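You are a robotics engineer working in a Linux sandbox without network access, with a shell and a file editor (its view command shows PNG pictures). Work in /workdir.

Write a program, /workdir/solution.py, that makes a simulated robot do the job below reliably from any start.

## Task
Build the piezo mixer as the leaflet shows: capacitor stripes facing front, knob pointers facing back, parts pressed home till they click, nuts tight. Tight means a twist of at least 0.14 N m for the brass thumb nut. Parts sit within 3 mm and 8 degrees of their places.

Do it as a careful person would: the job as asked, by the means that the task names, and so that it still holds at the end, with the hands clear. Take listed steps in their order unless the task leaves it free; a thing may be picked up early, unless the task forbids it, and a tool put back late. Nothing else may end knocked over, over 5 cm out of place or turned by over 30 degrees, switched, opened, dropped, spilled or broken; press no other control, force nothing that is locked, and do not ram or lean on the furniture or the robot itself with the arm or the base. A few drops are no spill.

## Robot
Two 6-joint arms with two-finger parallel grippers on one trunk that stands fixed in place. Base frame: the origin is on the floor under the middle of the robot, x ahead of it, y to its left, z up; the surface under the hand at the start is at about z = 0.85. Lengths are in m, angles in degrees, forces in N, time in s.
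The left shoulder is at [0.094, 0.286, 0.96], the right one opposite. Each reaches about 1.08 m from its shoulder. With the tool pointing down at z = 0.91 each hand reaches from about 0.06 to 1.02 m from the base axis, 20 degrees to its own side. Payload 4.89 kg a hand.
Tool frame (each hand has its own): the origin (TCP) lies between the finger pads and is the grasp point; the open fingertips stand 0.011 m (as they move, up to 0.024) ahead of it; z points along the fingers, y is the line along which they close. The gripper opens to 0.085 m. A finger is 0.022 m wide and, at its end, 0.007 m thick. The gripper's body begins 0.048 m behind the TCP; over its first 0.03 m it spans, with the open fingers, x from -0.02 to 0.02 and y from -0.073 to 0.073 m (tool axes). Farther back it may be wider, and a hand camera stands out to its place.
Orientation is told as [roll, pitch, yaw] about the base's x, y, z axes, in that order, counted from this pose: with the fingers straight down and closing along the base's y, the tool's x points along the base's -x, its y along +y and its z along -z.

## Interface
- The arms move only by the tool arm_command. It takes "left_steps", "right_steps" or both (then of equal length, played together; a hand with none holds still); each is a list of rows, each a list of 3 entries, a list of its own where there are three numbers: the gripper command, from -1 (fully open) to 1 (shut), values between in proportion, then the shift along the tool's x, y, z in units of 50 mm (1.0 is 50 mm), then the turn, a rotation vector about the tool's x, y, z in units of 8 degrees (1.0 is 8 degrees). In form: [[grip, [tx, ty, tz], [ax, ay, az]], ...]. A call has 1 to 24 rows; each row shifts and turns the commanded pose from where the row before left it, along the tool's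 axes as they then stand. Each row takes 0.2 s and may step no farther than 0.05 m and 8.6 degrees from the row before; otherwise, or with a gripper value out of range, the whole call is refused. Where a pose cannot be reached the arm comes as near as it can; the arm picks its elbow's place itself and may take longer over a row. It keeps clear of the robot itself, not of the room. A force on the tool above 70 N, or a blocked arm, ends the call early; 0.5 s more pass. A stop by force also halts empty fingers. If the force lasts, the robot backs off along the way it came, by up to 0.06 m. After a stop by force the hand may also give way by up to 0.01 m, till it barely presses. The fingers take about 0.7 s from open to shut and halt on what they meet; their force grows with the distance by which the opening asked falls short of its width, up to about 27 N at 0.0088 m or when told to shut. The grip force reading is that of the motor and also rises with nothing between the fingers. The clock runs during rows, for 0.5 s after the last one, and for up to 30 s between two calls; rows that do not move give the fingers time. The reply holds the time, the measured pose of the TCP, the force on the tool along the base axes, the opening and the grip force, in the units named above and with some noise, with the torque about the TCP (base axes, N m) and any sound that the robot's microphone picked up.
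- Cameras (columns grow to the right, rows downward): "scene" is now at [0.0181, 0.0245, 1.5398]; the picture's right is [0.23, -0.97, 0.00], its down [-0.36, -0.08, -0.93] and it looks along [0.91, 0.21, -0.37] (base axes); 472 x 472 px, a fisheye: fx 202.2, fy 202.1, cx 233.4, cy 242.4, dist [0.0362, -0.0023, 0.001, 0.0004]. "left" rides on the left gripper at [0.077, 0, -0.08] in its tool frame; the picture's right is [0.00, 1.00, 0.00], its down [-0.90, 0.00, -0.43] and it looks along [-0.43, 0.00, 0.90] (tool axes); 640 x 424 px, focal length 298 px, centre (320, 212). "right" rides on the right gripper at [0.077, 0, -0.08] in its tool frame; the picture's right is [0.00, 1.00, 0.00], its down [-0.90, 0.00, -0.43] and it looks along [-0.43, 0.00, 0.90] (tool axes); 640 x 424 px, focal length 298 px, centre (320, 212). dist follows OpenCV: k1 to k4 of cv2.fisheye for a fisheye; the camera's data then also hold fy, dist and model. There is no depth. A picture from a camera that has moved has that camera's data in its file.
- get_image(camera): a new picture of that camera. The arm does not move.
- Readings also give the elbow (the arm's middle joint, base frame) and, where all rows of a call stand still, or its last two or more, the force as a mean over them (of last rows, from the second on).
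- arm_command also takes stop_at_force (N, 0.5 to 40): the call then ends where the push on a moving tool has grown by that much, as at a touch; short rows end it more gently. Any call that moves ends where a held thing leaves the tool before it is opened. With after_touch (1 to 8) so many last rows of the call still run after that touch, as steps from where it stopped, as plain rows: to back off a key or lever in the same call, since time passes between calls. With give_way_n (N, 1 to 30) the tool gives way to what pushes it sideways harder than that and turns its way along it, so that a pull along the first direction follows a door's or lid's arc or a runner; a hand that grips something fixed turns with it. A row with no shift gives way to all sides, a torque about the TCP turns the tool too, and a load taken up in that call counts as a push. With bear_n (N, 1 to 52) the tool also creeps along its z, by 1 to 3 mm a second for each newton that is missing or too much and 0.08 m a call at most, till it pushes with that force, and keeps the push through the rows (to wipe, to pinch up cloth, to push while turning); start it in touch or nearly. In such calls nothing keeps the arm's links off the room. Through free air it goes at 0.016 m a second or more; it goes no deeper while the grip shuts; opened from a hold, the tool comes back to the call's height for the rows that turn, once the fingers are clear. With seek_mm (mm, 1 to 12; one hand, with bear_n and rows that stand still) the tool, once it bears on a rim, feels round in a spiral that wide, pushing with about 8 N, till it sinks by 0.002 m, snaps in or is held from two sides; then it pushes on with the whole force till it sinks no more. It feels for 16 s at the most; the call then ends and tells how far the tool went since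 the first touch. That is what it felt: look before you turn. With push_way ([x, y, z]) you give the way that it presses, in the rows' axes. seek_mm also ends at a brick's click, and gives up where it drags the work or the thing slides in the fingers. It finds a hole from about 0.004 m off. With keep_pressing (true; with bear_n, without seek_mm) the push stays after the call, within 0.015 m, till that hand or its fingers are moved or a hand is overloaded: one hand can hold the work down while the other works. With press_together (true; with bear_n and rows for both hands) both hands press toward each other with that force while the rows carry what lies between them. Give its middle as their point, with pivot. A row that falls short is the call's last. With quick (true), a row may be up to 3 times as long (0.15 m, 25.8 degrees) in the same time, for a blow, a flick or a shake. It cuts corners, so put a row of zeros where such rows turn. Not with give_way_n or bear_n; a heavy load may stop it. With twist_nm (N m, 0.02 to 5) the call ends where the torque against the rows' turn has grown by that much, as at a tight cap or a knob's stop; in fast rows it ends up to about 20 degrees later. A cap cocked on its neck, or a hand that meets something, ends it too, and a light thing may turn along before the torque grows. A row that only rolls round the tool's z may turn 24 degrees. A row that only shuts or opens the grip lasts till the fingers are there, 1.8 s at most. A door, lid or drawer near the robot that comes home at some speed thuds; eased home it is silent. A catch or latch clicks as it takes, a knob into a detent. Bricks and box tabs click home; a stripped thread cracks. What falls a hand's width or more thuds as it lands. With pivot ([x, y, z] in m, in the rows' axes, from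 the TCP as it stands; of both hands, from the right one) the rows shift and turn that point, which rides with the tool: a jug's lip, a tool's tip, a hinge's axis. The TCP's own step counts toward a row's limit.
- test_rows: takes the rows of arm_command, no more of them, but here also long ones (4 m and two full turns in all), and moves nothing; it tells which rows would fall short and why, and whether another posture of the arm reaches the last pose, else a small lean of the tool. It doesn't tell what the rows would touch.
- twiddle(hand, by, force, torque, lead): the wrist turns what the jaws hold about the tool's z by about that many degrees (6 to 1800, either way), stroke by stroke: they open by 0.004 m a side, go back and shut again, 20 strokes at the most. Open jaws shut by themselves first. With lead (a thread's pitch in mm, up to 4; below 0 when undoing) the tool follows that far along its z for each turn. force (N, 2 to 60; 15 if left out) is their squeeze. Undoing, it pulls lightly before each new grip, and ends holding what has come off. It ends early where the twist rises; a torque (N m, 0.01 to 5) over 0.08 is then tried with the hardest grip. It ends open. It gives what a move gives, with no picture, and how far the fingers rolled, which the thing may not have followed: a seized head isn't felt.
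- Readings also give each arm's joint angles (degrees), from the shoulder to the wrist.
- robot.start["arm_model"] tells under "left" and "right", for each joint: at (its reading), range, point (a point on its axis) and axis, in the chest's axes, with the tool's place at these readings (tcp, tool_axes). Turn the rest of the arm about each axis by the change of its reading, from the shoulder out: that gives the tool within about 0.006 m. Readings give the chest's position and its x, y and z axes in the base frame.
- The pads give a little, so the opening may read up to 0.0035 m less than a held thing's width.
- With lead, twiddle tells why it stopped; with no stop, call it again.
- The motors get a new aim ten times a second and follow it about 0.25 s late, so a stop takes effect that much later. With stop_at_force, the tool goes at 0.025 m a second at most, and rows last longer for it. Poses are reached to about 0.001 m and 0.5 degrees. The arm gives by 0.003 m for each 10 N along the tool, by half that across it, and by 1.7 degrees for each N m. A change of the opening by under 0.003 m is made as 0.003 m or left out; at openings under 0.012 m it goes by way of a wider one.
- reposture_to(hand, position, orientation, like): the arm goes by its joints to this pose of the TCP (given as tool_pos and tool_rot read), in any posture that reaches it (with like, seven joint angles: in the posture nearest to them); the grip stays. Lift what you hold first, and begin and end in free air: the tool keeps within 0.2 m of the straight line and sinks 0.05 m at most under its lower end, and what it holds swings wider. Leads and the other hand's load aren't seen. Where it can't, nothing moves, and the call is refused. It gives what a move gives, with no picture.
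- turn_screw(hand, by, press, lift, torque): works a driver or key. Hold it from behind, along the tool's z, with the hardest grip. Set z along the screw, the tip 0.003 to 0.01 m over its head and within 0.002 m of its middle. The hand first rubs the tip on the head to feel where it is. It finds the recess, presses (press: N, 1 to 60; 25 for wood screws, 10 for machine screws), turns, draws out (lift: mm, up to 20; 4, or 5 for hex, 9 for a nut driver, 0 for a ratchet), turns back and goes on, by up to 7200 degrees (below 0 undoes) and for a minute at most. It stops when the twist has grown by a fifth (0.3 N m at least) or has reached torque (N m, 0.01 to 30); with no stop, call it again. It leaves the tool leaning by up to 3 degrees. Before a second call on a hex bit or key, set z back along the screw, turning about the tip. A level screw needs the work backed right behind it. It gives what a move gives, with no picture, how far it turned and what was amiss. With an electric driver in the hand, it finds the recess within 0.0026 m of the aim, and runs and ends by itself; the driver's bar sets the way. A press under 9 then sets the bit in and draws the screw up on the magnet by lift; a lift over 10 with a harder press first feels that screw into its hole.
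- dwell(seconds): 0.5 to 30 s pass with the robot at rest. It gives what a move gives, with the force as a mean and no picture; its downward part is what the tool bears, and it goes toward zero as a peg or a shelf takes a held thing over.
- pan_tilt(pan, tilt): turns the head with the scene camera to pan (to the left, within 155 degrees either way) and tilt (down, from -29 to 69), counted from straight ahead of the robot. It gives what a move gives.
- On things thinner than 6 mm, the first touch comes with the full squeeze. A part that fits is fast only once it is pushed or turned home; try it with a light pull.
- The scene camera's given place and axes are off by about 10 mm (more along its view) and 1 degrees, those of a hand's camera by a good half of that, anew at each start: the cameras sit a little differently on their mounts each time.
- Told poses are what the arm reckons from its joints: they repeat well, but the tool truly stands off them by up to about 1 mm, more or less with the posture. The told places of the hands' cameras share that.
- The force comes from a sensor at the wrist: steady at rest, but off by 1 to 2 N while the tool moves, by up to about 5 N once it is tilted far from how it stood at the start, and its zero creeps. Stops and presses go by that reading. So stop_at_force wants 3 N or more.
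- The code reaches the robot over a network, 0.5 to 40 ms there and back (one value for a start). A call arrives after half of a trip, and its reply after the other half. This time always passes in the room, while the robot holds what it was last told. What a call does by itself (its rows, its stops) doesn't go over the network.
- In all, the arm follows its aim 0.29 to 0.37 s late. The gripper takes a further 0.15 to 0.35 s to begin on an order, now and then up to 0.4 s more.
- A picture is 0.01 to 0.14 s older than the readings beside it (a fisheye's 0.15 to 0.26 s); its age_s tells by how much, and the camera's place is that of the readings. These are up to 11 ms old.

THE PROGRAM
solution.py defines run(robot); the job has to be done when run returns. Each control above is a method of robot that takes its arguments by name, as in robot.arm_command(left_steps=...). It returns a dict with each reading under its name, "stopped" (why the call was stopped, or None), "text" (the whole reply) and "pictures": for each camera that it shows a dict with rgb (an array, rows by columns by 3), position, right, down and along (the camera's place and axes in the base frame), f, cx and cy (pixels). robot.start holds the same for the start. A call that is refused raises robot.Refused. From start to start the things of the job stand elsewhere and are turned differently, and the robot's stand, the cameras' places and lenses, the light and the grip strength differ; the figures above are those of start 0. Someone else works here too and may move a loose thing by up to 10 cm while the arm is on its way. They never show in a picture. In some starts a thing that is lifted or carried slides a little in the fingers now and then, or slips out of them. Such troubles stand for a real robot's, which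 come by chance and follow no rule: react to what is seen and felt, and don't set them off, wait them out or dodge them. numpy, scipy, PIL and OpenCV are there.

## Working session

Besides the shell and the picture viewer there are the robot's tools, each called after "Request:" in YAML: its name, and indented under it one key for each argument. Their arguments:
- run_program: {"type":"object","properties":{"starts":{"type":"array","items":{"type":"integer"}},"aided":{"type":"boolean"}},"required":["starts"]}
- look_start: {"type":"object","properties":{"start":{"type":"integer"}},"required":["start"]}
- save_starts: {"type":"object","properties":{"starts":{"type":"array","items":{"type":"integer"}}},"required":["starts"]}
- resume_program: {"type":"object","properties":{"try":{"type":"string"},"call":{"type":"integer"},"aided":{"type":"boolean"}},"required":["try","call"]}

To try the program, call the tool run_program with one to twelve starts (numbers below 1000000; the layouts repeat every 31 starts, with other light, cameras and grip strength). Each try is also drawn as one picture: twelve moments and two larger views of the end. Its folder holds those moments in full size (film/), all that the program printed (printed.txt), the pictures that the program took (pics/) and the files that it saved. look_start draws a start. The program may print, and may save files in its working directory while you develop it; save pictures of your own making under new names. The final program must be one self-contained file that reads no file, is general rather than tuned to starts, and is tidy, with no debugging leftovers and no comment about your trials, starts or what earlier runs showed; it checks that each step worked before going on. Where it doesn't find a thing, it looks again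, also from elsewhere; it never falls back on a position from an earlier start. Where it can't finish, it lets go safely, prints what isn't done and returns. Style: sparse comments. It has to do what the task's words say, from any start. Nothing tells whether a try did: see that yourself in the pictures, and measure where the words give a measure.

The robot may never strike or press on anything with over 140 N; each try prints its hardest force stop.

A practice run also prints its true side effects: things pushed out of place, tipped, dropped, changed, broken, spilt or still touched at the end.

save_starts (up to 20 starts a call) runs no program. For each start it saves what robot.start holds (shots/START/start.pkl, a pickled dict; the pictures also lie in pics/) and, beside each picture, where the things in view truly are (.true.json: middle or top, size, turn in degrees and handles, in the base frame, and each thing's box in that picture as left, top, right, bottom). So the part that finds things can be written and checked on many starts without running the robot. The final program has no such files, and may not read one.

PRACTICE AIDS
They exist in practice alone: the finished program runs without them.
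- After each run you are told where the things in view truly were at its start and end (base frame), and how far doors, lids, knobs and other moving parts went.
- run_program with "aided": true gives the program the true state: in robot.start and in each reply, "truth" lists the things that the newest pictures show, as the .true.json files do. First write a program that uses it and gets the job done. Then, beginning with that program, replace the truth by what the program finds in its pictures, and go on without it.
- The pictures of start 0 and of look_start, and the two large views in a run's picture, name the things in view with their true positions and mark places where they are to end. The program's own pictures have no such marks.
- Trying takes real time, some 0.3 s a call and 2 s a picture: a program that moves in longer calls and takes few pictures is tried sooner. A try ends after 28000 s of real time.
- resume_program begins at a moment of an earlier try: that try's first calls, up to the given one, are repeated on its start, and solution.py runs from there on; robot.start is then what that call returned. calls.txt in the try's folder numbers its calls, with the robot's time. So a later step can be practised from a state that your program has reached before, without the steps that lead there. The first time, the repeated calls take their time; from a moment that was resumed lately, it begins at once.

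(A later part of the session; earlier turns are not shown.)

```bash
cd /workdir && cat src/55_grasp.py src/50_room.py; cat pt.py; cat build.py; cat exp/logged.py
```

```text
FINGER_GAP, RELEASE_GAP = 5 * MM, 3.5 * MM


class Grasps:
    """Ways to pinch a part: tool poses in its frame, with widths and costs."""

    def __init__(self, pinches, angles=range(0, 360, 5)):
        """angles: of the fingers about the closing axis; at 0 they lie across the part, at 90 they point down it."""
        rows = []
        for axis, width, middle, deep, cost in pinches:
            for angle in angles:
                z = rot(axis, angle) @ np.cross(axis, EZ)
                rows.append(np.r_[np.cross(axis, z), axis, z, np.r_[middle, width, deep] * MM, cost])
        rows = np.array(rows)
        self.axes, self.middle = rows[:, :9].reshape(-1, 3, 3).transpose(0, 2, 1), rows[:, 9:12]
        self.width, self.deep, self.cost = rows[:, 12], rows[:, 13:14], rows[:, 14]

    def where(self, chosen):
        some = copy.copy(self)
        vars(some).update({name: values[chosen] for name, values in vars(self).items()})
        return some

    def clear_of(self, floors):
        """Tool poses with the fingertips kept above floors (normal and height in the part's frame), and their costs."""
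        x, y, z = np.moveaxis(self.axes, 2, 0)
        tip = self.middle + self.deep * z
        usable = np.ones(len(tip), bool)
        for normal, height in [*floors] * 2:
            low = tip @ normal - 11 * MM * np.abs(x @ normal) - (self.width / 2 + 12 * MM) * np.abs(y @ normal)
            way = normal - (y @ normal)[:, None] * y
            tip = tip + way * (np.maximum(height - low, 0) / np.maximum(way @ normal, 0.1))[:, None]
            usable &= z @ normal < -0.35
        past, aside = dot(tip - self.middle, z), np.abs(dot(tip - self.middle, x))
        usable &= (past > 0) & (aside < 11 * MM)
        tools = np.tile(np.eye(4), (len(tip), 1, 1))
        tools[:, :3, :3], tools[:, :3, 3] = self.axes, tip - finger_reach(self.width)[:, None] * z
        cost = self.cost + 0.4 * np.maximum(5 - past / MM, 0) + 0.3 * np.maximum(aside / MM - 5, 0)
        return tools[usable], self.width[usable], cost[usable]


def flat_pinches(axis, width, height, deep, cost=0.0, y=0.0):
    """Pinches of two faces at a height of the part (mm), with the fingertips reaching deep past that point."""
    return [(s * axis, width, (0, y, height), deep, cost) for s in (-1, 1)]


def round_pinches(width, height, deep, cost=0.0, angles=range(0, 360, 10)):
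    return [(rot(EZ, angle) @ EY, width, (0, 0, height), deep, cost) for angle in angles]


def loose_pinches(points):
    """Level pinches across a thing however it lies, given by points about its middle; skew ones cost more."""
    axes, pinches = np.array([rot(EZ, angle) @ EY for angle in range(0, 360, 10)]), []
    for aside in (0, -7, 7):
        spans = [points[np.abs(points @ np.cross(axis, EZ) / MM - aside) < 11] @ axis / MM for axis in axes]
        widths = np.array([np.ptp(span) for span in spans])
        skew = widths - np.min([np.roll(widths, k) for k in range(-4, 5)], 0)
        pinches += [(axis, np.ceil(width), axis * (span.min() + width / 2) + aside * np.cross(axis, EZ) + 2 * EZ,
                     9, (extra + abs(aside)) / 2) for axis, span, width, extra in zip(axes, spans, widths, skew)]
    return pinches


def level_floor(at, height=TABLE):
    """A plane just over a height, in the frame of a part at a pose."""
    return at[2, :3], height + 2 * MM - at[2, 3]


def posture(side, tools, lift=0.05):
    """Joint angles at tool poses, and what each costs: infinite where it, or the way up from it, is out of reach."""
    q, fine = joints_for(side, tools)
    high, fine_high = joints_for(side, shifted(tools, lift * EZ))
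    lean = np.degrees(np.arccos(np.clip(-tools[:, 2, 2], -1, 1)))
    cost = (lean / 30) ** 2 + np.maximum(30 - high[:, 2], 0) / 10 + np.maximum(np.abs(q[:, 5]) - 150, 0) / 15
    return q, np.where(fine & fine_high & (lean < 68) & (np.abs(high - q).max(1) < 45), cost, np.inf)


class Carry:
    """One hand's plan to take a part from one pose to another."""

    def __init__(self, arm, grasp, width, end, cost):
        self.arm, self.grasp, self.width, self.end, self.cost = arm, grasp, width, end, cost
        self.loose = False


def plan_carry(arm, grasps, start, ends, floors, relief, extra=None):
    """The cheapest carry from start to any of ends, or None; extra gives further costs of grasps."""
    around = relief.under(start[:3, 3] + 0.022 * SPINS[::9, :3, 0], 4).round(3)
    heights = {TABLE, *around[around < start[2, 3] + 0.02].astype(float).round(3)}
    held, width, cost = map(np.concatenate, zip(*(grasps.clear_of([level_floor(start, h), *floors]) for h in heights)))
    if not len(held):
        return None
    q_pick, pick_cost = posture(arm.side, start @ held)
    cost = cost + pick_cost + 6 * np.abs((start @ held)[:, 2, 1]) + np.abs(q_pick[:, 5] - arm.joints[5]) / 600
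    if extra:
        cost = cost + extra(held)
    usable = np.isfinite(cost) & relief.arm_clear(arm.side, q_pick)
    if not usable.any():
        return None
    held, width, cost, q_pick = held[usable], width[usable], cost[usable], q_pick[usable]
    places = (np.array(ends)[:, None] @ held).reshape(-1, 4, 4)
    of = np.tile(np.arange(len(held)), len(ends))
    q_place, place_cost = posture(arm.side, places)
    total = cost[of] + place_cost + np.abs(q_place[:, 5] - q_pick[of, 5]) / 400
    order = np.argsort(total)[:np.isfinite(total).sum()]
    pick_room, best = np.full(len(held), -1), None
    for first in range(0, len(order), 60):
        batch = order[first:first + 60]
        if best and total[batch[0]] >= best.cost:
            break
        batch = batch[relief.arm_clear(arm.side, q_place[batch])]
        for w in np.unique(width[of[batch]]):
            some = batch[width[of[batch]] == w]
            new = np.unique(of[some][pick_room[of[some]] < 0])
            pick_room[new] = relief.room_for(start @ held[new], w + 2 * FINGER_GAP, w)
            some = some[pick_room[of[some]] > 0]
            for k, room in zip(some, relief.room_for(places[some], w + 2 * RELEASE_GAP, w)):
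                price = total[k] + 1.5 * (2 - pick_room[of[k]]) + 0.7 * (2 - room)
                if room and (best is None or price < best.cost):
                    best = Carry(arm, held[of[k]], w, ends[k // len(held)], price)
    return best


@functools.cache
def hand_points(opening_mm, shut_mm):
    """Points on the fingertips and on the rest of the hand, in the tool frame."""
    solids = finger_solids(opening_mm * MM, shut_mm * MM)
    tips, rest = Shape(solids[:4], 3, 4), Shape(solids[4:] + body_solids(), 8, 9)
    return [np.float32(np.concatenate([s.points, s.edges[:, :3], *s.corners])) for s in (tips, rest)]


def arm_points(side, q):
    """Points along the middle of the arm's links."""
    tool, corner = chain(side, q)
    top, elbow, fore, fore_end, knee, wrist = np.moveaxis(corner, 1, 0)
    z, inward = tool[:, :3, 2], unit(knee - fore_end)
    links = ((top, elbow, 5), (fore - 0.035 * inward, fore_end, 10), (fore_end - 0.02 * inward, knee + 0.03 * inward, 5),
             (knee, wrist + 0.3 * (wrist - knee), 4), (wrist - 0.03 * z, wrist + 0.11 * z, 4))
    return np.concatenate([np.linspace(a, b, count, axis=1) for a, b, count in links], 1)


class Relief:
    """The heights of everything on the table in cells of 1 mm, and the wall on the left."""

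    CORNER, CELLS = np.array([0.1, -0.6]), (1280, 1440)

    def __init__(self, placed, wall):
        self.wall = wall
        height = np.full(self.CELLS, TABLE, np.float32)
        for corners in sorted((apply(T, c) for shape, T in placed for c in shape.corners), key=lambda c: c[:, 2].max()):
            outline = np.rint(hull((corners[:, :2] - self.CORNER)[:, ::-1] / MM - 0.5)).astype(np.int32)
            cv2.fillConvexPoly(height, outline, max(TABLE, corners[:, 2].max()))
        self.maps = {0: (height, 1)}

    def widened(self, mm):
        if mm not in self.maps:
            cell = 1 if mm < 6 else 2 if mm < 20 else 8
            coarse = cv2.dilate(self.maps[0][0], np.ones((cell, cell), np.uint8), anchor=(0, 0))[::cell, ::cell]
            self.maps[mm] = cv2.dilate(coarse, disc(round(mm / cell))), cell
        return self.maps[mm]

    def under(self, points, mm):
        height, cell = self.widened(mm)
        i, j = (np.clip(((points[..., k] - self.CORNER[k]) / (cell * MM)).astype(np.int32), 0, height.shape[k] - 1)
                for k in (0, 1))
        return height[i, j]

    def above(self, poses, points, mm):
        """For each pose: how far the points stay above all that lies within mm to their side."""
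        poses = np.float32(poses).reshape(-1, 4, 4)
        world = points @ poses[:, :3, :3].transpose(0, 2, 1) + poses[:, None, :3, 3]
        clear = (world[..., 2] - self.under(world, mm)).min(1)
        return np.where(world[..., 1].max(1) < self.wall - 5 * MM, clear, -1)

    def arm_clear(self, side, q):
        points = arm_points(side, q)
        return ((points[..., 2] - 0.055 > self.under(points, 48)) & (points[..., 1] < self.wall - 0.055)).all(1)

    def room_for(self, tools, opening, shut, margin=2):
        """0 where the hand doesn't fit at a tool pose, 1 where it just fits, 2 where it has room to spare."""
        tips, rest = hand_points(round(opening / MM), round(shut / MM))
        fits = (self.above(tools, tips, margin) > (margin - 1.5) * MM) & (self.above(tools, rest, 3 * margin) > 1.5 * margin * MM)
        room = fits.astype(int)
        if fits.any():
            room[fits] += (self.above(tools[fits], tips, 5) > 0.5 * MM) & (self.above(tools[fits], rest, 12) > 7 * MM)
        return room

    def headroom(self, tools, opening, load=None):
        """How far hand and load stay above what they might brush on their way."""
        points = np.concatenate(hand_points(5 * math.ceil(opening / MM / 5 - 0.1), 5 * math.floor(opening / MM / 5)))[::2]
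        return self.above(tools, points if load is None else np.r_[points, np.float32(load)], 12)

    def transit(self, side, start, goal, opening, load=None):
        """Tool poses from one set of joint angles to another, lifted over what lies between."""
        t = np.linspace(0, 1, 61)[:, None]
        ease, bump = np.clip(1.3 * t - 0.15, 0, 1), np.clip(np.minimum(t, 1 - t) / 0.2, 0, 1)
        needed = np.minimum(15 * MM, self.headroom(chain(side, [start, goal])[0], opening, load).min() - 3 * MM)
        for lift, swing in ((0, 0), (3, 0), (6, 0), (6, 8), (10, 0), (15, 0), (15, 12), (25, 0), (25, 20)):
            q = start + (ease if lift else t) * (goal - start) + bump * (swing * SIDE[side], -lift, 0, -lift, 0, 0)
            tools = chain(side, q)[0]
            if ((q > np.minimum(JOINT_LOW, np.minimum(start, goal)) - 4).all() and self.arm_clear(side, q[4:-4]).all()
                    and self.headroom(tools[2:-2], opening, load).min() > needed):
                return thinned(tools)
        return None


def thinned(tools):
    """Few poses that follow the same way, each within one row of the last."""
    kept = [tools[0]]
    for tool, following in zip(tools[1:], tools[2:]):
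        distance, angle = gap_between(kept[-1], following)
        if distance > 0.045 or angle > 8.2:
            kept += line(kept[-1], tool, 0.046, 8.3)
    return kept[1:] + line(kept[-1], tools[-1], 0.046, 8.3)
from dev import *
from truth import truth
def layout(s):
    job=Job(Stub(pickle.load(open(f'/workdir/shots/{s}/start.pkl','rb'))));found,rest=pickle.load(open(f'/workdir/tmp/bench{s}.pkl','rb'))
    for th,(P,l) in zip(job.bench.things,found): th.pose,th.level=P,l
    vars(job.bench).update(rest);return job
def desc(c): return f"{c.arm.side[0].upper()}{c.cost:.1f}"
if __name__=='__main__':
  for s in map(int,sys.argv[1:]):
    job=layout(s);out=[];t=time.time()
    for kind,seat in job.steps:
        o=''
        for _ in range(4):
            if all(t.pose is None for t in job.bench.things if t.form is kind.form): o='LOST';thing=next(t for t in job.bench.things if t.form is kind.form);break
            try: thing,route,final=job.plan(kind,seat)
            except Trouble as e: o+='FAIL';thing=next(t for t in job.bench.things if t.form is kind.form);break
            o+=('' if thing.form is kind.form else thing.name)+'>'.join(map(desc,route))
            if final: break
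            o+='~~' if route[0].loose else '~';thing.pose=route[0].end if not route[0].loose or thing.level else thing.form.lying(route[0].end[:3,3],thing.form.rests[-2:-1],360)[0]
        out+=[kind.name[:3]+kind.name.split()[-1][0]+':'+o] if len(o)>4 or o[-3:]>'2.5' else []
        job.bench.things.remove(thing)
        solids=job.mixer.form.shape.solids+[x.moved(seat) for x in thing.form.shape.solids]
        job.mixer.form=Form(solids,'grey' if any(x.paint=='grey' for x in solids) else 'board',9)
    print(s,round(time.time()-t),'s',*out,flush=True)
import os,sys,glob,pickle,numpy as np
# build.py final | debug [start=steps ...]   (steps as np.r_ takes them; other starts do all)
mode=sys.argv[1]
src=''.join(open(f).read() for f in sorted(glob.glob('/workdir/src/*.py')))
if mode=='final':
    src=''.join(l for l in src.splitlines(True) if not l.lstrip().startswith('dbg('))
else:
    plans=[]
    for a in sys.argv[2:]:
        starts,steps=a.split('=');steps,_,drops=steps.partition('/')
        for s in starts.split(','):
            st=pickle.load(open(f'/workdir/shots/{int(s)%31}/start.pkl','rb'))
            plans.append(([float(x) for x in (*st['left_tool_pos'],*st['right_tool_pos'])],(eval(f'np.r_[{steps}]').tolist(),eval(f'np.r_[{drops or 0}]').tolist())))
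    src+=open('/workdir/exp/logged.py').read()+(open(os.environ['EXTRA']).read() if 'EXTRA' in os.environ else '')+f'\nPLANS = {plans}\n\nrun = logged(run)\n'
compile(src,'s','exec');open('/workdir/solution.py','w').write(src);print(len(src.splitlines()),'lines')


import pickle as _pk, time as _tm, traceback as _tb
_OUT = open("out.txt", "w")
_LOG, _STATES, _TRACKS = [], [], []


def dbg(*a):
    with np.printoptions(precision=1, suppress=True, linewidth=200):
        print(*(np.array(x) if isinstance(x, tuple) else x for x in a), file=_OUT, flush=True)


class Logged:
    def __init__(self, robot):
        self._r, self.start, self.Refused, self._n, self._p = robot, robot.start, robot.Refused, 0, 0
        self._limit = 1e9
        _LOG.append(("start", {}, robot.start))

    def __getattr__(self, name):
        def call(**k):
            t0 = _tm.time()
            _sabotage(self, k)
            r = getattr(self._r, name)(**k)
            r["real"] = _tm.time() - t0
            self._n += 1
            _LOG.append((name, k, r))
            opts = {a: (len(b) if a.endswith("steps") else b) for a, b in k.items() if a != "push_way"}
            if name == "get_image":
                dbg(f"#{self._n} pic", k["camera"], f"r{r['real']:.1f}")
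                return r
            if r["time"] > self._limit:
                raise RuntimeError("out of time")
            s = k.get("hand") or ("left" if "left_steps" in k else "right")
            extra = [l for l in r["text"].split("\n") if not l.startswith(("time", "left_", "right_", "chest", "head", "hardest", "stops so", "left joints", "right joints"))]
            if s + "_tool_pos" in r:
                dbg(f"#{self._n} t{r['time']} r{r['real']:.1f} {name if name != 'arm_command' else ''} {opts} p{r[s+'_tool_pos']} F{r[s+'_force']} w{r[s+'_gripper_width']*1000:.1f} g{r[s+'_gripper_force']}", *extra)
            return r
        return call


def logged(job):
    def run(robot):
        t = _tm.time(), _tm.process_time()
        try:
            job(Logged(robot))
        except Exception:
            dbg(_tb.format_exc()); print(_tb.format_exc()[-200:])
        _pk.dump(_LOG, open("log.pkl", "wb"))
        _pk.dump(_TRACKS, open("tracks.pkl", "wb"))
        with open("recs.pkl", "wb") as f:
            _Pickler(f).dump(_RECS)
        print("real", round(_tm.time() - t[0]), "cpu", round(_tm.process_time() - t[1]), "from", _tm.strftime("%X", _tm.gmtime(t[0])))
    return run


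def DIFF(A, B, axes=np.eye(3)):
    return np.r_[axes.T @ (B[:3, 3] - A[:3, 3]) / MM, axes.T @ rotvec(B[:3, :3] @ A[:3, :3].T)]


def ERR(thing, T=None):
    T = thing.pose if T is None else T
    truth = next((r["truth"] for _, _, r in _LOG[::-1] if r.get("truth")), [])
    shape = thing.form.shape
    middle = apply(T, (0, 0, 0.037) if thing.name == "chassis" else shape.middle)
    c = [t for t in truth if all(w in t["name"] for w in thing.name.split())]
    if not c:
        return "E-"
    t = min(c, key=lambda t: np.linalg.norm(t["centre"] - middle))
    _TRACKS.append((len(_LOG) - 1, thing.name, T, t))
    tilt = np.degrees(np.arccos(np.clip(T[2, 2], -1, 1)))
    v = -T[:3, 2] if t["tilt"] > 60 else T[:3, 0]
    period = 90 if thing.name == "module" else 180 if "card" in thing.name or t["tilt"] > 60 else 360
    yaw = (np.degrees(np.arctan2(v[1], v[0])) - t["yaw"] + period / 2) % period - period / 2
    return f"E{((middle - t['centre']) / MM).round(1)} tilt {tilt:.0f}/{t['tilt']} yaw {0 if thing.name == 'nut' else yaw:.1f}"


class _Pickler(_pk.Pickler):
    def persistent_id(self, o):
        if isinstance(o, (type, type(dbg))) and globals().get(o.__name__) is o:
            return o.__name__
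        if isinstance(o, Logged):
            return "robot"


def CHECKPOINT(job, done):
    things = [(t.name, t.pose, t.level) for t in job.bench.things]
    if done == 0:
        with open("job.pkl", "wb") as f:
            _Pickler(f).dump(job)
    _STATES.append((len(_LOG) - 1, things))
    _pk.dump(_STATES, open("states.pkl", "wb"))
    return f"cpu {_tm.process_time():.0f}"


_RECS = []


def _record(cls, name):
    inner = getattr(cls, name)

    def light(a, twin):
        if isinstance(a, View):
            return ("view", a.n, a.side, a.mount, a.tint, list(a.hands), a.tool)
        return [light(x, twin) for x in a] if isinstance(a, list) else twin.get(a, a) if isinstance(a, Thing) else a

    def outer(bench, *a):
        b = copy.copy(bench)
        twin = {t: copy.copy(t) for t in bench.things}
        b.things = list(twin.values())
        truth = next((r["truth"] for _, _, r in _LOG[::-1] if r.get("truth")), [])
        _RECS.append((len(_LOG) - 1, name, b, [light(x, twin) for x in a], truth))
        return inner(bench, *a)
    setattr(cls, name, outer)


for _name in ("track", "track_held", "find"):
    _record(Bench, _name)
_view, _job_fit, _job_init = Arm.view, Job.fit, Job.__init__


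def _numbered(arm, picture):
    view = _view(arm, picture)
    view.n, view.side = (0 if picture is arm.robot.start["pictures"].get(arm.side) else len(_LOG) - 1), arm.side
    return view


def _some_steps(job, robot):
    _job_init(job, robot)
    key = np.r_[robot.start["left_tool_pos"], robot.start["right_tool_pos"]]
    steps, drops = next((steps for at, steps in PLANS if np.abs(key - at).max() < 0.002), (range(18), [0]))
    job.steps = [job.steps[i] for i in steps]
    robot._job, robot._drops, robot._left = job, (drops * 18)[:len(steps)], 0
    robot._limit = 500 + 130 * len(job.steps) + 100 * sum(robot._drops)


def _fit(job, kind, seat):
    job.robot._left = job.robot._drops.pop(0)
    return _job_fit(job, kind, seat)


Job.fit = _fit
_CHAOS = np.random.default_rng()


def _sabotage(robot, k):
    for arm in robot._job.arms:
        rows = k.get(arm.side + "_steps")
        if robot._left and rows and arm.load and len(k) == 1 and len(rows) >= 5:
            robot._left -= 1
            n = int(_CHAOS.integers(len(rows) // 3, len(rows) - 1))
            grip = float(np.clip(1 - (arm.width + 0.012) / 0.0425, -1, 1))
            k[arm.side + "_steps"] = rows[:n] + [[grip, *r[1:]] for r in rows[n:n + 3]]
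            dbg("SABOTAGE", n, len(rows))
            robot._r.arm_command(**k)
            robot._r.dwell(seconds=0.5)
            k[arm.side + "_steps"] = [[1.0, [0, 0, 0], [0, 0, 0]]]


Arm.view, Job.__init__ = _numbered, _some_steps
```

```bash
cd /workdir && cat src/30_fit.py src/40_find.py
```

```text
RANDOM = np.random.default_rng(0)


def twist_pose(twist):
    return pose(twist[:3], cv2.Rodrigues(np.array(twist[3:], float))[0])


def pose_twist(T):
    return np.r_[T[:3, 3], np.radians(rotvec(T[:3, :3]))]


def adjoint(T):
    R = T[:3, :3]
    return np.block([[R, np.cross(T[:3, 3], R.T).T], [np.zeros((3, 3)), R]])


def spread(mm, degrees):
    """The information matrix of a pose that is known to so many mm and degrees."""
    return np.diag(1 / np.r_[np.ones(3) * mm * MM, np.radians(np.ones(3) * degrees)] ** 2)


class View:
    """A picture of a hand camera."""

    def __init__(self, picture, tool, mount, tint=None):
        self.tool, self.mount = tool, mount
        self.f, self.centre = picture["f"], np.array([picture["cx"], picture["cy"]]) - 0.5
        self.rgb = np.asarray(picture["rgb"], np.float32)
        self.size = np.array(self.rgb.shape[1::-1])
        self.tint = mat_tint(self.rgb) if tint is None else tint
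        self.code = colour_codes(self.rgb, self.tint)
        self.hands, self.known = [], []
        u, v = np.meshgrid(*((np.arange(0.5, n, 2) - c) / self.f for n, c in zip(self.size, self.centre)))
        self.rays = np.float32(np.dstack([u, v, 1 + 0 * u]))

    @property
    def camera(self):
        return self.tool @ self.mount

    def pixels(self, local):
        return local[..., :2] / np.maximum(local[..., 2:], 0.01) * self.f + self.centre

    def project(self, points):
        return self.pixels(apply(inv(self.camera), points))

    def inside(self, px, margin=2):
        return ((px > margin) & (px < self.size - 1 - margin)).all(-1)

    def expect(self, known):
        """Draws known things into the view: they hide what lies behind them, and explain their own colours."""
        self.known = self.hands + known
        nearness = np.maximum(self.rays @ np.float32(self.camera[2, :3] / (TABLE - self.camera[2, 3])), 0.5)
        paint = np.full(nearness.shape, PAINT["mat"], np.uint8)
        for shape, T in self.known:
            into = inv(self.camera) @ T
            normals = shape.all_planes[..., :3] @ into[:3, :3].T
            offsets = shape.all_planes[..., 3] + normals @ into[:3, 3]
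            for solid, corners, n, d in zip(shape.solids, shape.all_corners, normals, offsets):
                local = apply(into, corners)
                px = self.pixels(local) / 2 if local[:, 2].min() > 0 else np.array([(0, 0), self.size])
                (u0, v0), (u1, v1) = np.clip([px.min(0), px.max(0) + 2], 0, self.size // 2).astype(int)
                if u1 > u0 and v1 > v0 and local[:, 2].max() > 0 and (d < 0).any():
                    window = np.s_[v0:v1, u0:u1]
                    crossing = np.tensordot(np.float32(n / (d + 1e-12)[:, None]), self.rays[window], (1, 2))
                    entry = crossing[d < 0].min(0)
                    front = (entry > crossing[d >= 0].max(0)) & (entry > nearness[window])
                    nearness[window][front], paint[window][front] = entry[front], PAINT[solid.paint]
        self.depth, self.paint = (cv2.resize(a, self.size, interpolation=cv2.INTER_NEAREST) for a in (1 / nearness, paint))
        ground = GROUND[self.paint, self.code]
        self.ground = np.where(cv2.dilate(self.paint, disc(2)) > 0, cv2.dilate(ground, disc(2)), ground)

    def evidence(self, shape, poses):
        """For each pose: the log odds of the shape's colours, summed over its pixels, and how many of these show."""
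        poses = np.float32(poses).reshape(-1, 4, 4)
        skin, to_camera = np.float32(shape.skin), np.float32(inv(self.camera)) @ poses
        turn = to_camera[:, :3, :3].transpose(0, 2, 1)
        local = skin[:, :3] @ turn + to_camera[:, None, :3, 3]
        depth = np.maximum(local[..., 2], 0.01)
        area = np.maximum(-np.einsum("npk,npk->np", skin[:, 3:6] @ turn, local), 0) * skin[:, 6] * self.f**2 / depth**3
        u, v = ((local[..., k] / depth * self.f + (self.centre[k] + 0.5)).astype(np.int32) for k in (0, 1))
        shown = (u >= 0) & (u < self.size[0]) & (v >= 0) & (v < self.size[1])
        pixel = (v * self.size[0] + u) * shown
        area *= shown & (depth < self.depth.take(pixel) + 6 * MM)
        odds = LIKELIHOOD.take(shape.paints * LIKELIHOOD.shape[1] + self.code.take(pixel)) - self.ground.take(pixel)
        return (np.clip(odds, -2, 2) * area).sum(1), area.sum(1)

    def edge_samples(self, shape, T):
        """Indices of the shape's edge samples that this view shows."""
        to_camera = inv(self.camera) @ T
        eye = inv(to_camera)[:3, 3]
        rows = shape.edges
        ray = unit(eye - rows[:, :3])
        first, second = dot(ray, rows[:, 6:9]), dot(ray, rows[:, 9:12])
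        shown = np.where(rows[:, 12] > 0, first * second < 0, np.maximum(first, second) > 0.12)
        local = apply(to_camera, rows[:, :3])
        index = np.flatnonzero(shown & self.inside(self.pixels(local), 4) & (local[:, 2] > 0.03))
        for other, at in [(shape, T), *self.known]:
            into = inv(at) @ T
            index = index[~other.hides(apply(into, rows[index, :3]), apply(into, eye))]
        return index

    def profiles(self, shape, T, index, reach):
        """Across edge samples: steps in pixels, the edge strength at each, and the steps that a twist of the shape makes."""
        to_camera = inv(self.camera) @ T
        rows = shape.edges[index]
        local = apply(to_camera, rows[:, :3])
        px = self.pixels(local)
        along = unit(self.pixels(local + 1e-4 * rows[:, 3:6] @ to_camera[:3, :3].T) - px)
        normal = along[:, ::-1] * (1, -1)
        steps = np.arange(-2 * math.ceil(reach + 1.5), 2 * math.ceil(reach + 1.5) + 1) / 2
        across = px[:, None] + steps[:, None] * normal[:, None]
        colour = sum(cv2.remap(self.rgb, np.float32(across + s * along[:, None]), None, cv2.INTER_LINEAR) for s in (-1, 0, 1))
        ahead, behind = colour[:, 4:] + colour[:, 3:-1], colour[:, 1:-3] + colour[:, :-4]
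        strength = np.linalg.norm(ahead - behind, axis=2) / (30 + 0.014 * (ahead + behind).sum(2))
        slope = np.c_[normal, -dot(normal, local[:, :2]) / local[:, 2]] * self.f / local[:, 2:]
        return steps[3:-3], strength, np.c_[slope, np.cross(local, slope)] @ adjoint(to_camera)

    def equations(self, shape, T, index, reach):
        """Normal equations for a twist of the shape, and how many of its edge samples lie on edges of the picture."""
        if len(index) < 8:
            return np.zeros((6, 6)), np.zeros(6), 0.0
        steps, strength, slopes = self.profiles(shape, T, index, 2 * reach)
        merit = ridges(strength) * np.exp(-0.5 * (steps / reach) ** 2)
        best = merit.argmax(1)
        before, peak, after = (strength[np.arange(len(best)), best + k] for k in range(3))
        offset = steps[best] + 0.25 * np.clip((before - after) / (before - 2 * peak + after - 1e-6), -1, 1)
        weight = (merit.max(1) > 0) * peak**2 / (peak**2 + 1)
        found = weight @ np.exp(-0.5 * (offset / 0.8) ** 2)
        weight *= min(1, 60 / len(index)) / (1 + (offset / (0.6 * reach)) ** 2) ** 2
        return slopes.T * weight @ slopes, slopes.T @ (weight * offset), found


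def ridges(strength):
    before, peak, after = strength[:, :-2], strength[:, 1:-1], strength[:, 2:]
    return ((peak >= before) & (peak > after)) * peak / (peak + 1.8)


def fit_edges(views, shape, T, prior, reaches=(3, 2, 1.2, 0.8), anchor=None):
    """Refines a pose; prior tells how well the anchor (T itself if none) is known, in the shape's axes."""
    anchor = T if anchor is None else anchor
    for reach in reaches:
        samples = [view.edge_samples(shape, T) for view in views]
        for _ in range(3):
            H, g, found = map(sum, zip(*(view.equations(shape, T, index, reach) for view, index in zip(views, samples))))
            T = T @ twist_pose(np.linalg.solve(H + prior, g - prior @ pose_twist(inv(anchor) @ T)))
    return T, found / max(1, sum(map(len, samples)))


def leaps(views, shape, T, prior, count=4):
    """A few poses about T, within what prior allows, that lay many of the shape's edges on those of the pictures."""
    root, tables, slopes = np.linalg.cholesky(np.linalg.inv(prior)), [], []
    for view in views:
        index = view.edge_samples(shape, T)
        if len(index) >= 8:
            _, strength, slope = view.profiles(shape, T, index[::1 + len(index) // 400], 30)
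            tables.append(cv2.GaussianBlur(ridges(strength), (11, 1), 2) * 5)
            slopes.append(slope @ root)
    if not tables:
        return [T]
    table, slope = np.concatenate(tables), np.float32(np.concatenate(slopes))
    middle = table.shape[1] // 2

    def merit(draws):
        columns = np.clip(2 * np.float32(draws) @ slope.T + (middle + 0.5), 0, 2 * middle).astype(np.int32)
        return table.take(columns + table.shape[1] * np.arange(len(table))).mean(-1) - 0.006 * dot(draws, draws)

    draws = RANDOM.standard_normal((4000, 6)) * 1.2
    draws = draws[np.argsort(-merit(draws))[:40]]
    for scale in (0.3, 0.15, 0.08):
        family = draws[:, None] + scale * np.r_[np.zeros((1, 6)), RANDOM.standard_normal((30, 6))]
        draws = family[np.arange(len(draws)), merit(family).argmax(1)]
    chosen = []
    for draw in draws[np.argsort(-merit(draws))]:
        if all(np.std(slope @ (draw - other)) > 1 for other in chosen):
            chosen.append(draw)
    return [T @ twist_pose(root @ draw) for draw in chosen[:count]]


def rough_mount(view, tips):
    """The camera's place on the hand that lays the fingertips' edges on those in its picture."""
    index = view.edge_samples(tips, view.tool)[::2]
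    local = apply(inv(LENS), tips.edges[index, :3])
    along = unit(view.pixels(local + 1e-4 * tips.edges[index, 3:6] @ LENS[:3, :3]) - view.pixels(local))
    grey = cv2.GaussianBlur(np.log(view.rgb.mean(2) + 20), (0, 0), 1.0)
    gradient = np.dstack([cv2.Sobel(grey, -1, 1, 0), cv2.Sobel(grey, -1, 0, 1)]) / 8
    gradient /= np.linalg.norm(gradient, axis=2, keepdims=True) + 0.03
    best = np.zeros(3)
    for reach, step in ((15, 1.0), (1, 0.25)):
        axis = np.arange(-reach, reach + step, step) * MM
        shifts = best + np.stack(np.meshgrid(axis, axis, axis), -1).reshape(-1, 3)
        px = view.pixels(local - shifts[:, None]).astype(np.float32)
        found = cv2.remap(gradient, px, None, cv2.INTER_LINEAR)
        best = shifts[np.abs(dot(found, along[:, ::-1] * (1, -1))).mean(1).argmax()]
    return LENS @ pose(best)


SPINS = np.array([pose(R=rot(EZ, angle)) for angle in range(0, 360, 4)])


class Form:
    """What a kind of thing looks like, and how it can lie: turned by one of rests, the usual one first."""

    def __init__(self, solids, paint, step, rests=(np.eye(3),), spin=0, yaw=1, stand=0, by_marks=None):
        self.shape, self.sketch = Shape(solids, min(2, step / 2), step / 2), Shape(solids, 99, step)
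        self.paint, self.rests = PAINT[paint], rests
        self.spin, self.yaw, self.stand, self.by_marks = spin, yaw, stand * MM, by_marks
        self.middle, self.radius = self.shape.middle, self.shape.radius
        self.large = self.radius > 0.05
        if self.large:
            self.shape.drop_covered_skin()
            self.sketch.drop_covered_skin()
        self.body = Shape([s for s in solids if s.seen], 99, 1.5 * step).points
        self.details = Shape([s for s in solids if not s.seen], 99, 1) if spin else None
        main = self.sketch.skin[self.sketch.paints == self.paint]
        self.area, self.heart = main[:, 6].sum() / (1.5 if self.large else 3), main[:, :3].mean(0)

    def gap(self, poses, ground):
        """How far the thing is above the table, or above the relief of what lies there; pins may sink into that."""
        poses = np.reshape(poses, (-1, 4, 4))
        gap = (poses[:, 2, :3] @ self.shape.outer.T).min(1) + poses[:, 2, 3] - TABLE
        if ground is None:
            return gap
        points = self.body @ poses[:, :3, :3].transpose(0, 2, 1) + poses[:, None, :3, 3]
        inner = 0.85 * points + 0.15 * points.mean(1, keepdims=True)
        return np.minimum(gap, (points[..., 2] - ground.under(inner, 0)).min(1))

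    def rested(self, poses, ground=None, level=True):
        """The poses set on the ground; those that aren't level may stay a little above it."""
        gap = self.gap(poses, ground)
        return shifted(poses, ((self.stand if level else np.clip(gap, 0, 2 * self.stand + 4 * MM)) - gap)[:, None] * EZ)

    def at(self, centres, turns):
        poses = np.tile(np.eye(4), (len(turns), 1, 1))
        poses[:, :3, :3], poses[:, :3, 3] = turns, centres - turns @ self.middle
        return poses

    def lying(self, point, rests, step, ground=None):
        """Level poses at a point, at every so many degrees."""
        turns = np.array([rot(EZ, yaw) @ rest for rest in rests for yaw in range(0, 360, step)])
        return self.rested(self.at(point, turns), ground)

    def play(self, mm, degrees, level):
        """How far a pose may be off: mm and degrees along the base's axes, then degrees about its own axis."""
        free, tilt = not level or self.stand > 0, min(degrees, 0.1 * mm / self.radius)
        return np.array([mm, mm, free * min(mm, 3 + 7 * self.large), free * tilt, free * tilt, self.yaw * degrees, 2 * self.spin * degrees])

    def settled(self, T, ground):
        """The pose set level on the ground if it nearly is, and whether it is."""
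        up = T[2, :3]
        level = max([*np.eye(3), *-np.eye(3), self.spin * unit(up * (1, 1, 0))], key=up.dot)
        upright = self.at(apply(T, self.middle), (T[:3, :3] @ Rotation.align_vectors(up, level)[0].as_matrix())[None])
        if level @ up > math.cos(math.radians(6)) and abs(self.gap(upright, ground)[0] - self.stand) < 3 * MM:
            return self.rested(upright, ground)[0], True
        return T, False


def evidence(views, shape, poses):
    return sum(np.array(view.evidence(shape, poses)) for view in views)


def likeness(views, form, T):
    """The mean log odds of a thing's pixels, from -2 to 2, and their number."""
    odds, area = evidence(views, form.shape, T)[:, 0]
    return odds / (area + 20), area


def quality(views, form, T, found):
    return found + 0.2 * likeness(views, form, T)[0]


def climb(views, form, seeds, play, ground=None):
    """The pose that best explains the colours, and its log odds; play gives the first steps, as Form.play does."""
    poses, value = seeds, evidence(views, form.sketch, seeds)[0]
    for keep, scale in ((24, 1), (16, 0.8), (10, 0.6), (6, 0.4), (3, 0.3), (2, 0.2), (1, 0.12), (1, 0.07)):
        best = np.argsort(-value)[:keep]
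        poses, value = poses[best], value[best]
        parents = np.repeat(poses, 240 // keep, 0)
        noise = RANDOM.standard_normal((len(parents), 7)) * play * scale
        turn, spin = (Rotation.from_rotvec(v, degrees=True).as_matrix() for v in (noise[:, 3:6], noise[:, 6:] * EZ))
        centres = parents[:, :3, :3] @ form.middle + parents[:, :3, 3] + MM * noise[:, :3]
        children = form.at(centres, turn @ parents[:, :3, :3] @ spin)
        if ground is not None:
            children = form.rested(children, ground, level=play[2] == 0)
        values = np.c_[value, evidence(views, form.sketch, children)[0].reshape(len(poses), -1)]
        family = np.concatenate([poses[:, None], children.reshape(len(poses), -1, 4, 4)], 1)
        poses, value = family[np.arange(len(poses)), values.argmax(1)], values.max(1)
    return poses[0], value[0]


def information(form, T, play, axes=np.eye(3)):
    """A play as climb takes it, as an information matrix in the thing's axes."""
    into = adjoint(inv(T) @ pose(apply(T, form.middle), axes))
    covariance = into @ np.linalg.inv(spread(np.maximum(play[:3], 0.05), np.maximum(play[3:6], 0.03))) @ into.T
    covariance[5, 5] += math.radians(play[6]) ** 2
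    return np.linalg.inv(covariance)


def sightings(views, form):
    """Points where the views show patches of a thing's main colour, the best first."""
    found = []
    for view in views:
        odds = LIKELIHOOD[form.paint].take(view.code) - view.ground
        mask = (odds > 1) & (view.depth < 0.6) & ~np.isin(view.paint, (PAINT["pad"], PAINT["paper"]))
        mask = cv2.morphologyEx(np.uint8(mask), cv2.MORPH_OPEN, np.ones((2, 2), np.uint8))
        count, label, _, centres = cv2.connectedComponentsWithStats(cv2.dilate(mask, disc(3)))
        for area, centre in zip(np.bincount(label[mask > 0], minlength=count)[1:], centres[1:]):
            ray = view.camera[:3, :3] @ np.r_[(centre - view.centre) / view.f, 1]
            depth = view.depth[int(centre[1]), int(centre[0])] - 0.01 / max(-ray[2], 0.1)
            share = area * (depth / view.f) ** 2 / form.area
            if 0.06 < share < 3 and unit(ray)[2] < -0.5:
                found.append((abs(math.log(share)), view.camera[:3, 3] + depth * ray))
    points = []
    for _, point in sorted(found, key=lambda f: f[0]):
        if all(np.linalg.norm(point - other) > form.radius for other in points):
            points.append(point)
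    return points


def pose_near(views, form, point, ground=None):
    """The likeliest pose of a thing whose main colour shows at a point, and whether it rests level."""
    step = 0.2 * form.radius / MM
    flat, free = form.play(step, 10, True) * (1, 1, 0, 0, 0, 1, 1), form.play(step, 12, False)
    tries = []
    for rank, (_, rests) in enumerate(itertools.groupby(form.rests, lambda rest: round(rest[2, 2]))):
        seeds = form.lying(point, list(rests), 20)
        seeds = form.rested(shifted(seeds, seeds[:, :3, :3] @ (form.middle - form.heart)), ground)
        tries.append((*climb(views, form, seeds, flat, ground), 0.06 * rank))
    if ground is not None or form.stand:
        turns = Rotation.random(600, RANDOM)
        if form.large:
            turns = Rotation.from_euler("zyx", RANDOM.normal(0, (360, 10, 10), (600, 3)), degrees=True)
        tumbled = form.at(point + RANDOM.normal(0, step * MM, (600, 3)), turns.as_matrix())
        for seeds in (np.array([T for T, _, _ in tries]), form.rested(tumbled, ground, level=False)):
            T, _ = climb(views, form, seeds, free, ground)
            tries.append((*climb(views, form, T[None], free / 2, ground), 0.15))
    most, fits = max(abs(value) for _, value, _ in tries) + 1, []
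    for T, value, handicap in sorted(tries, key=lambda t: -t[1])[:3]:
        T, level = form.settled(T, ground)
        T, found = refit(views, form, T, form.play(2, 3, level))
        fits.append((found + value / most - handicap, T, level))
    return max(fits, key=lambda fit: fit[0])[1:]


def refit(views, form, T, play, axes=np.eye(3), any_spin=False):
    """The pose near T that best fits the pictures' edges and colours, and the share of its edges that are found."""
    prior = information(form, T, play, axes)

    def merit(fit):
        off = pose_twist(inv(T) @ fit[0])
        return quality(views, form, *fit) - 0.008 * off @ prior @ off

    fits = [fit_edges(views, form.shape, at, prior, (1.5, 0.8), T) for at in leaps(views, form.shape, T, prior)]
    best = max(fits, key=merit)
    if any_spin and form.spin:
        turned = best[0] @ SPINS[evidence(views, form.shape, best[0] @ SPINS)[0].argmax()]
        best = max(best, refit(views, form, turned, play * np.r_[[0.4] * 6, 1], axes), key=lambda fit: quality(views, form, *fit))
    return (form.by_marks(views, best[0]), best[1]) if any_spin and form.by_marks else best


def pointed(radius, views, T):
    """A knob's pose turned to where its white pointer is, if the views show that on its top."""
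    strip = np.array([(x, y * radius, 15.7) for x in np.linspace(-4, 4, 33) for y in np.linspace(0.15, 0.85, 12)]) * MM
    turns = T @ np.array([pose(R=rot(EZ, angle)) for angle in range(360)])
    lines = [np.zeros(360)]
    for white in on_face(views, np.array([apply(turn, strip) for turn in turns]), T[:3, 2], whiteness):
        white = white.reshape(360, 33, 12)
        rise = white[:, 3:] - white[:, :-3]
        ridge = rise[:, :-10] - rise[:, 10:]
        lines.append((ridge.mean(2) - 0.5 * ridge.std(2)).max(1))
    best = max(lines, key=np.max)
    return turns[best.argmax()] if best.max() > 50 else T


def print_up(views, T):
    """The battery's pose, turned over if the views show that its print is on the other side."""
    label = np.array([[(x, y, 17) for x in range(-18, 5, 2)] for y in range(-5, 6)]) * MM

    def printed(at):
        samples = on_face(views, apply(at, label), at[:3, 2], whiteness)
        return max([np.diff(np.log(white + 20)).std() - 0.07 for white in samples], default=0)

    return max(T, T @ pose(17 * MM * EZ, rot(EX, 180)), key=printed)


def lid_up(views, T):
    """A capacitor's pose, turned end for end if the views show its purple foot where the lid should be, or the reverse."""
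    face, votes = np.array([[(x, y, 0) for x in range(-5, 6)] for y in range(-5, 6)]) * MM, 0
    for end, height in ((1, 24.9 * MM), (-1, 0)):
        for blue in on_face(views, apply(T, face + height * EZ), end * T[:3, 2], blueness):
            votes += end * (0.025 - np.median(blue))
    return T if votes >= 0 else T @ pose(24.5 * MM * EZ, rot(EY, 180))


def whiteness(view):
    return view.rgb.min(2)


def blueness(view):
    return colour_features(view.rgb, view.tint)[..., 1]


def on_face(views, points, normal, measure):
    """A measure of colour at a grid of points on a face, for each view that has it in plain sight."""
    samples = []
    for view in views:
        local = apply(inv(view.camera), points)
        px = np.float32(view.pixels(local))
        free = view.inside(px) & (cv2.remap(view.depth, px, None, cv2.INTER_NEAREST) > local[..., 2] - 6 * MM)
        if free.mean() > 0.97 and unit(view.camera[:3, 3] - points[0, 0]) @ normal > 0.4:
            samples.append(cv2.remap(np.float32(measure(view)), px, None, cv2.INTER_LINEAR))
    return samples


def right_way_round(views, form, T, play):
    """Refines the pose of a round thing that lies on its side; its small details tell which end is which."""
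    fits, heart = [], form.heart * EZ
    for angle in (0, 180):
        at, found = refit(views, form, T @ pose(heart, rot(EX, angle)) @ pose(-heart), play, any_spin=True)
        odds, area = evidence(views, form.details, at @ SPINS)
        best = (evidence(views, form.shape, at @ SPINS)[0] + 3 * odds).argmax()
        fits.append((found + 0.2 * odds[best] / (area[best] + 5), at @ SPINS[best]))
        dbg("  end", f"f{found:.2f} pins {odds[best] / (area[best] + 5):.2f}")
    return max(fits, key=lambda fit: fit[0])[1]
```

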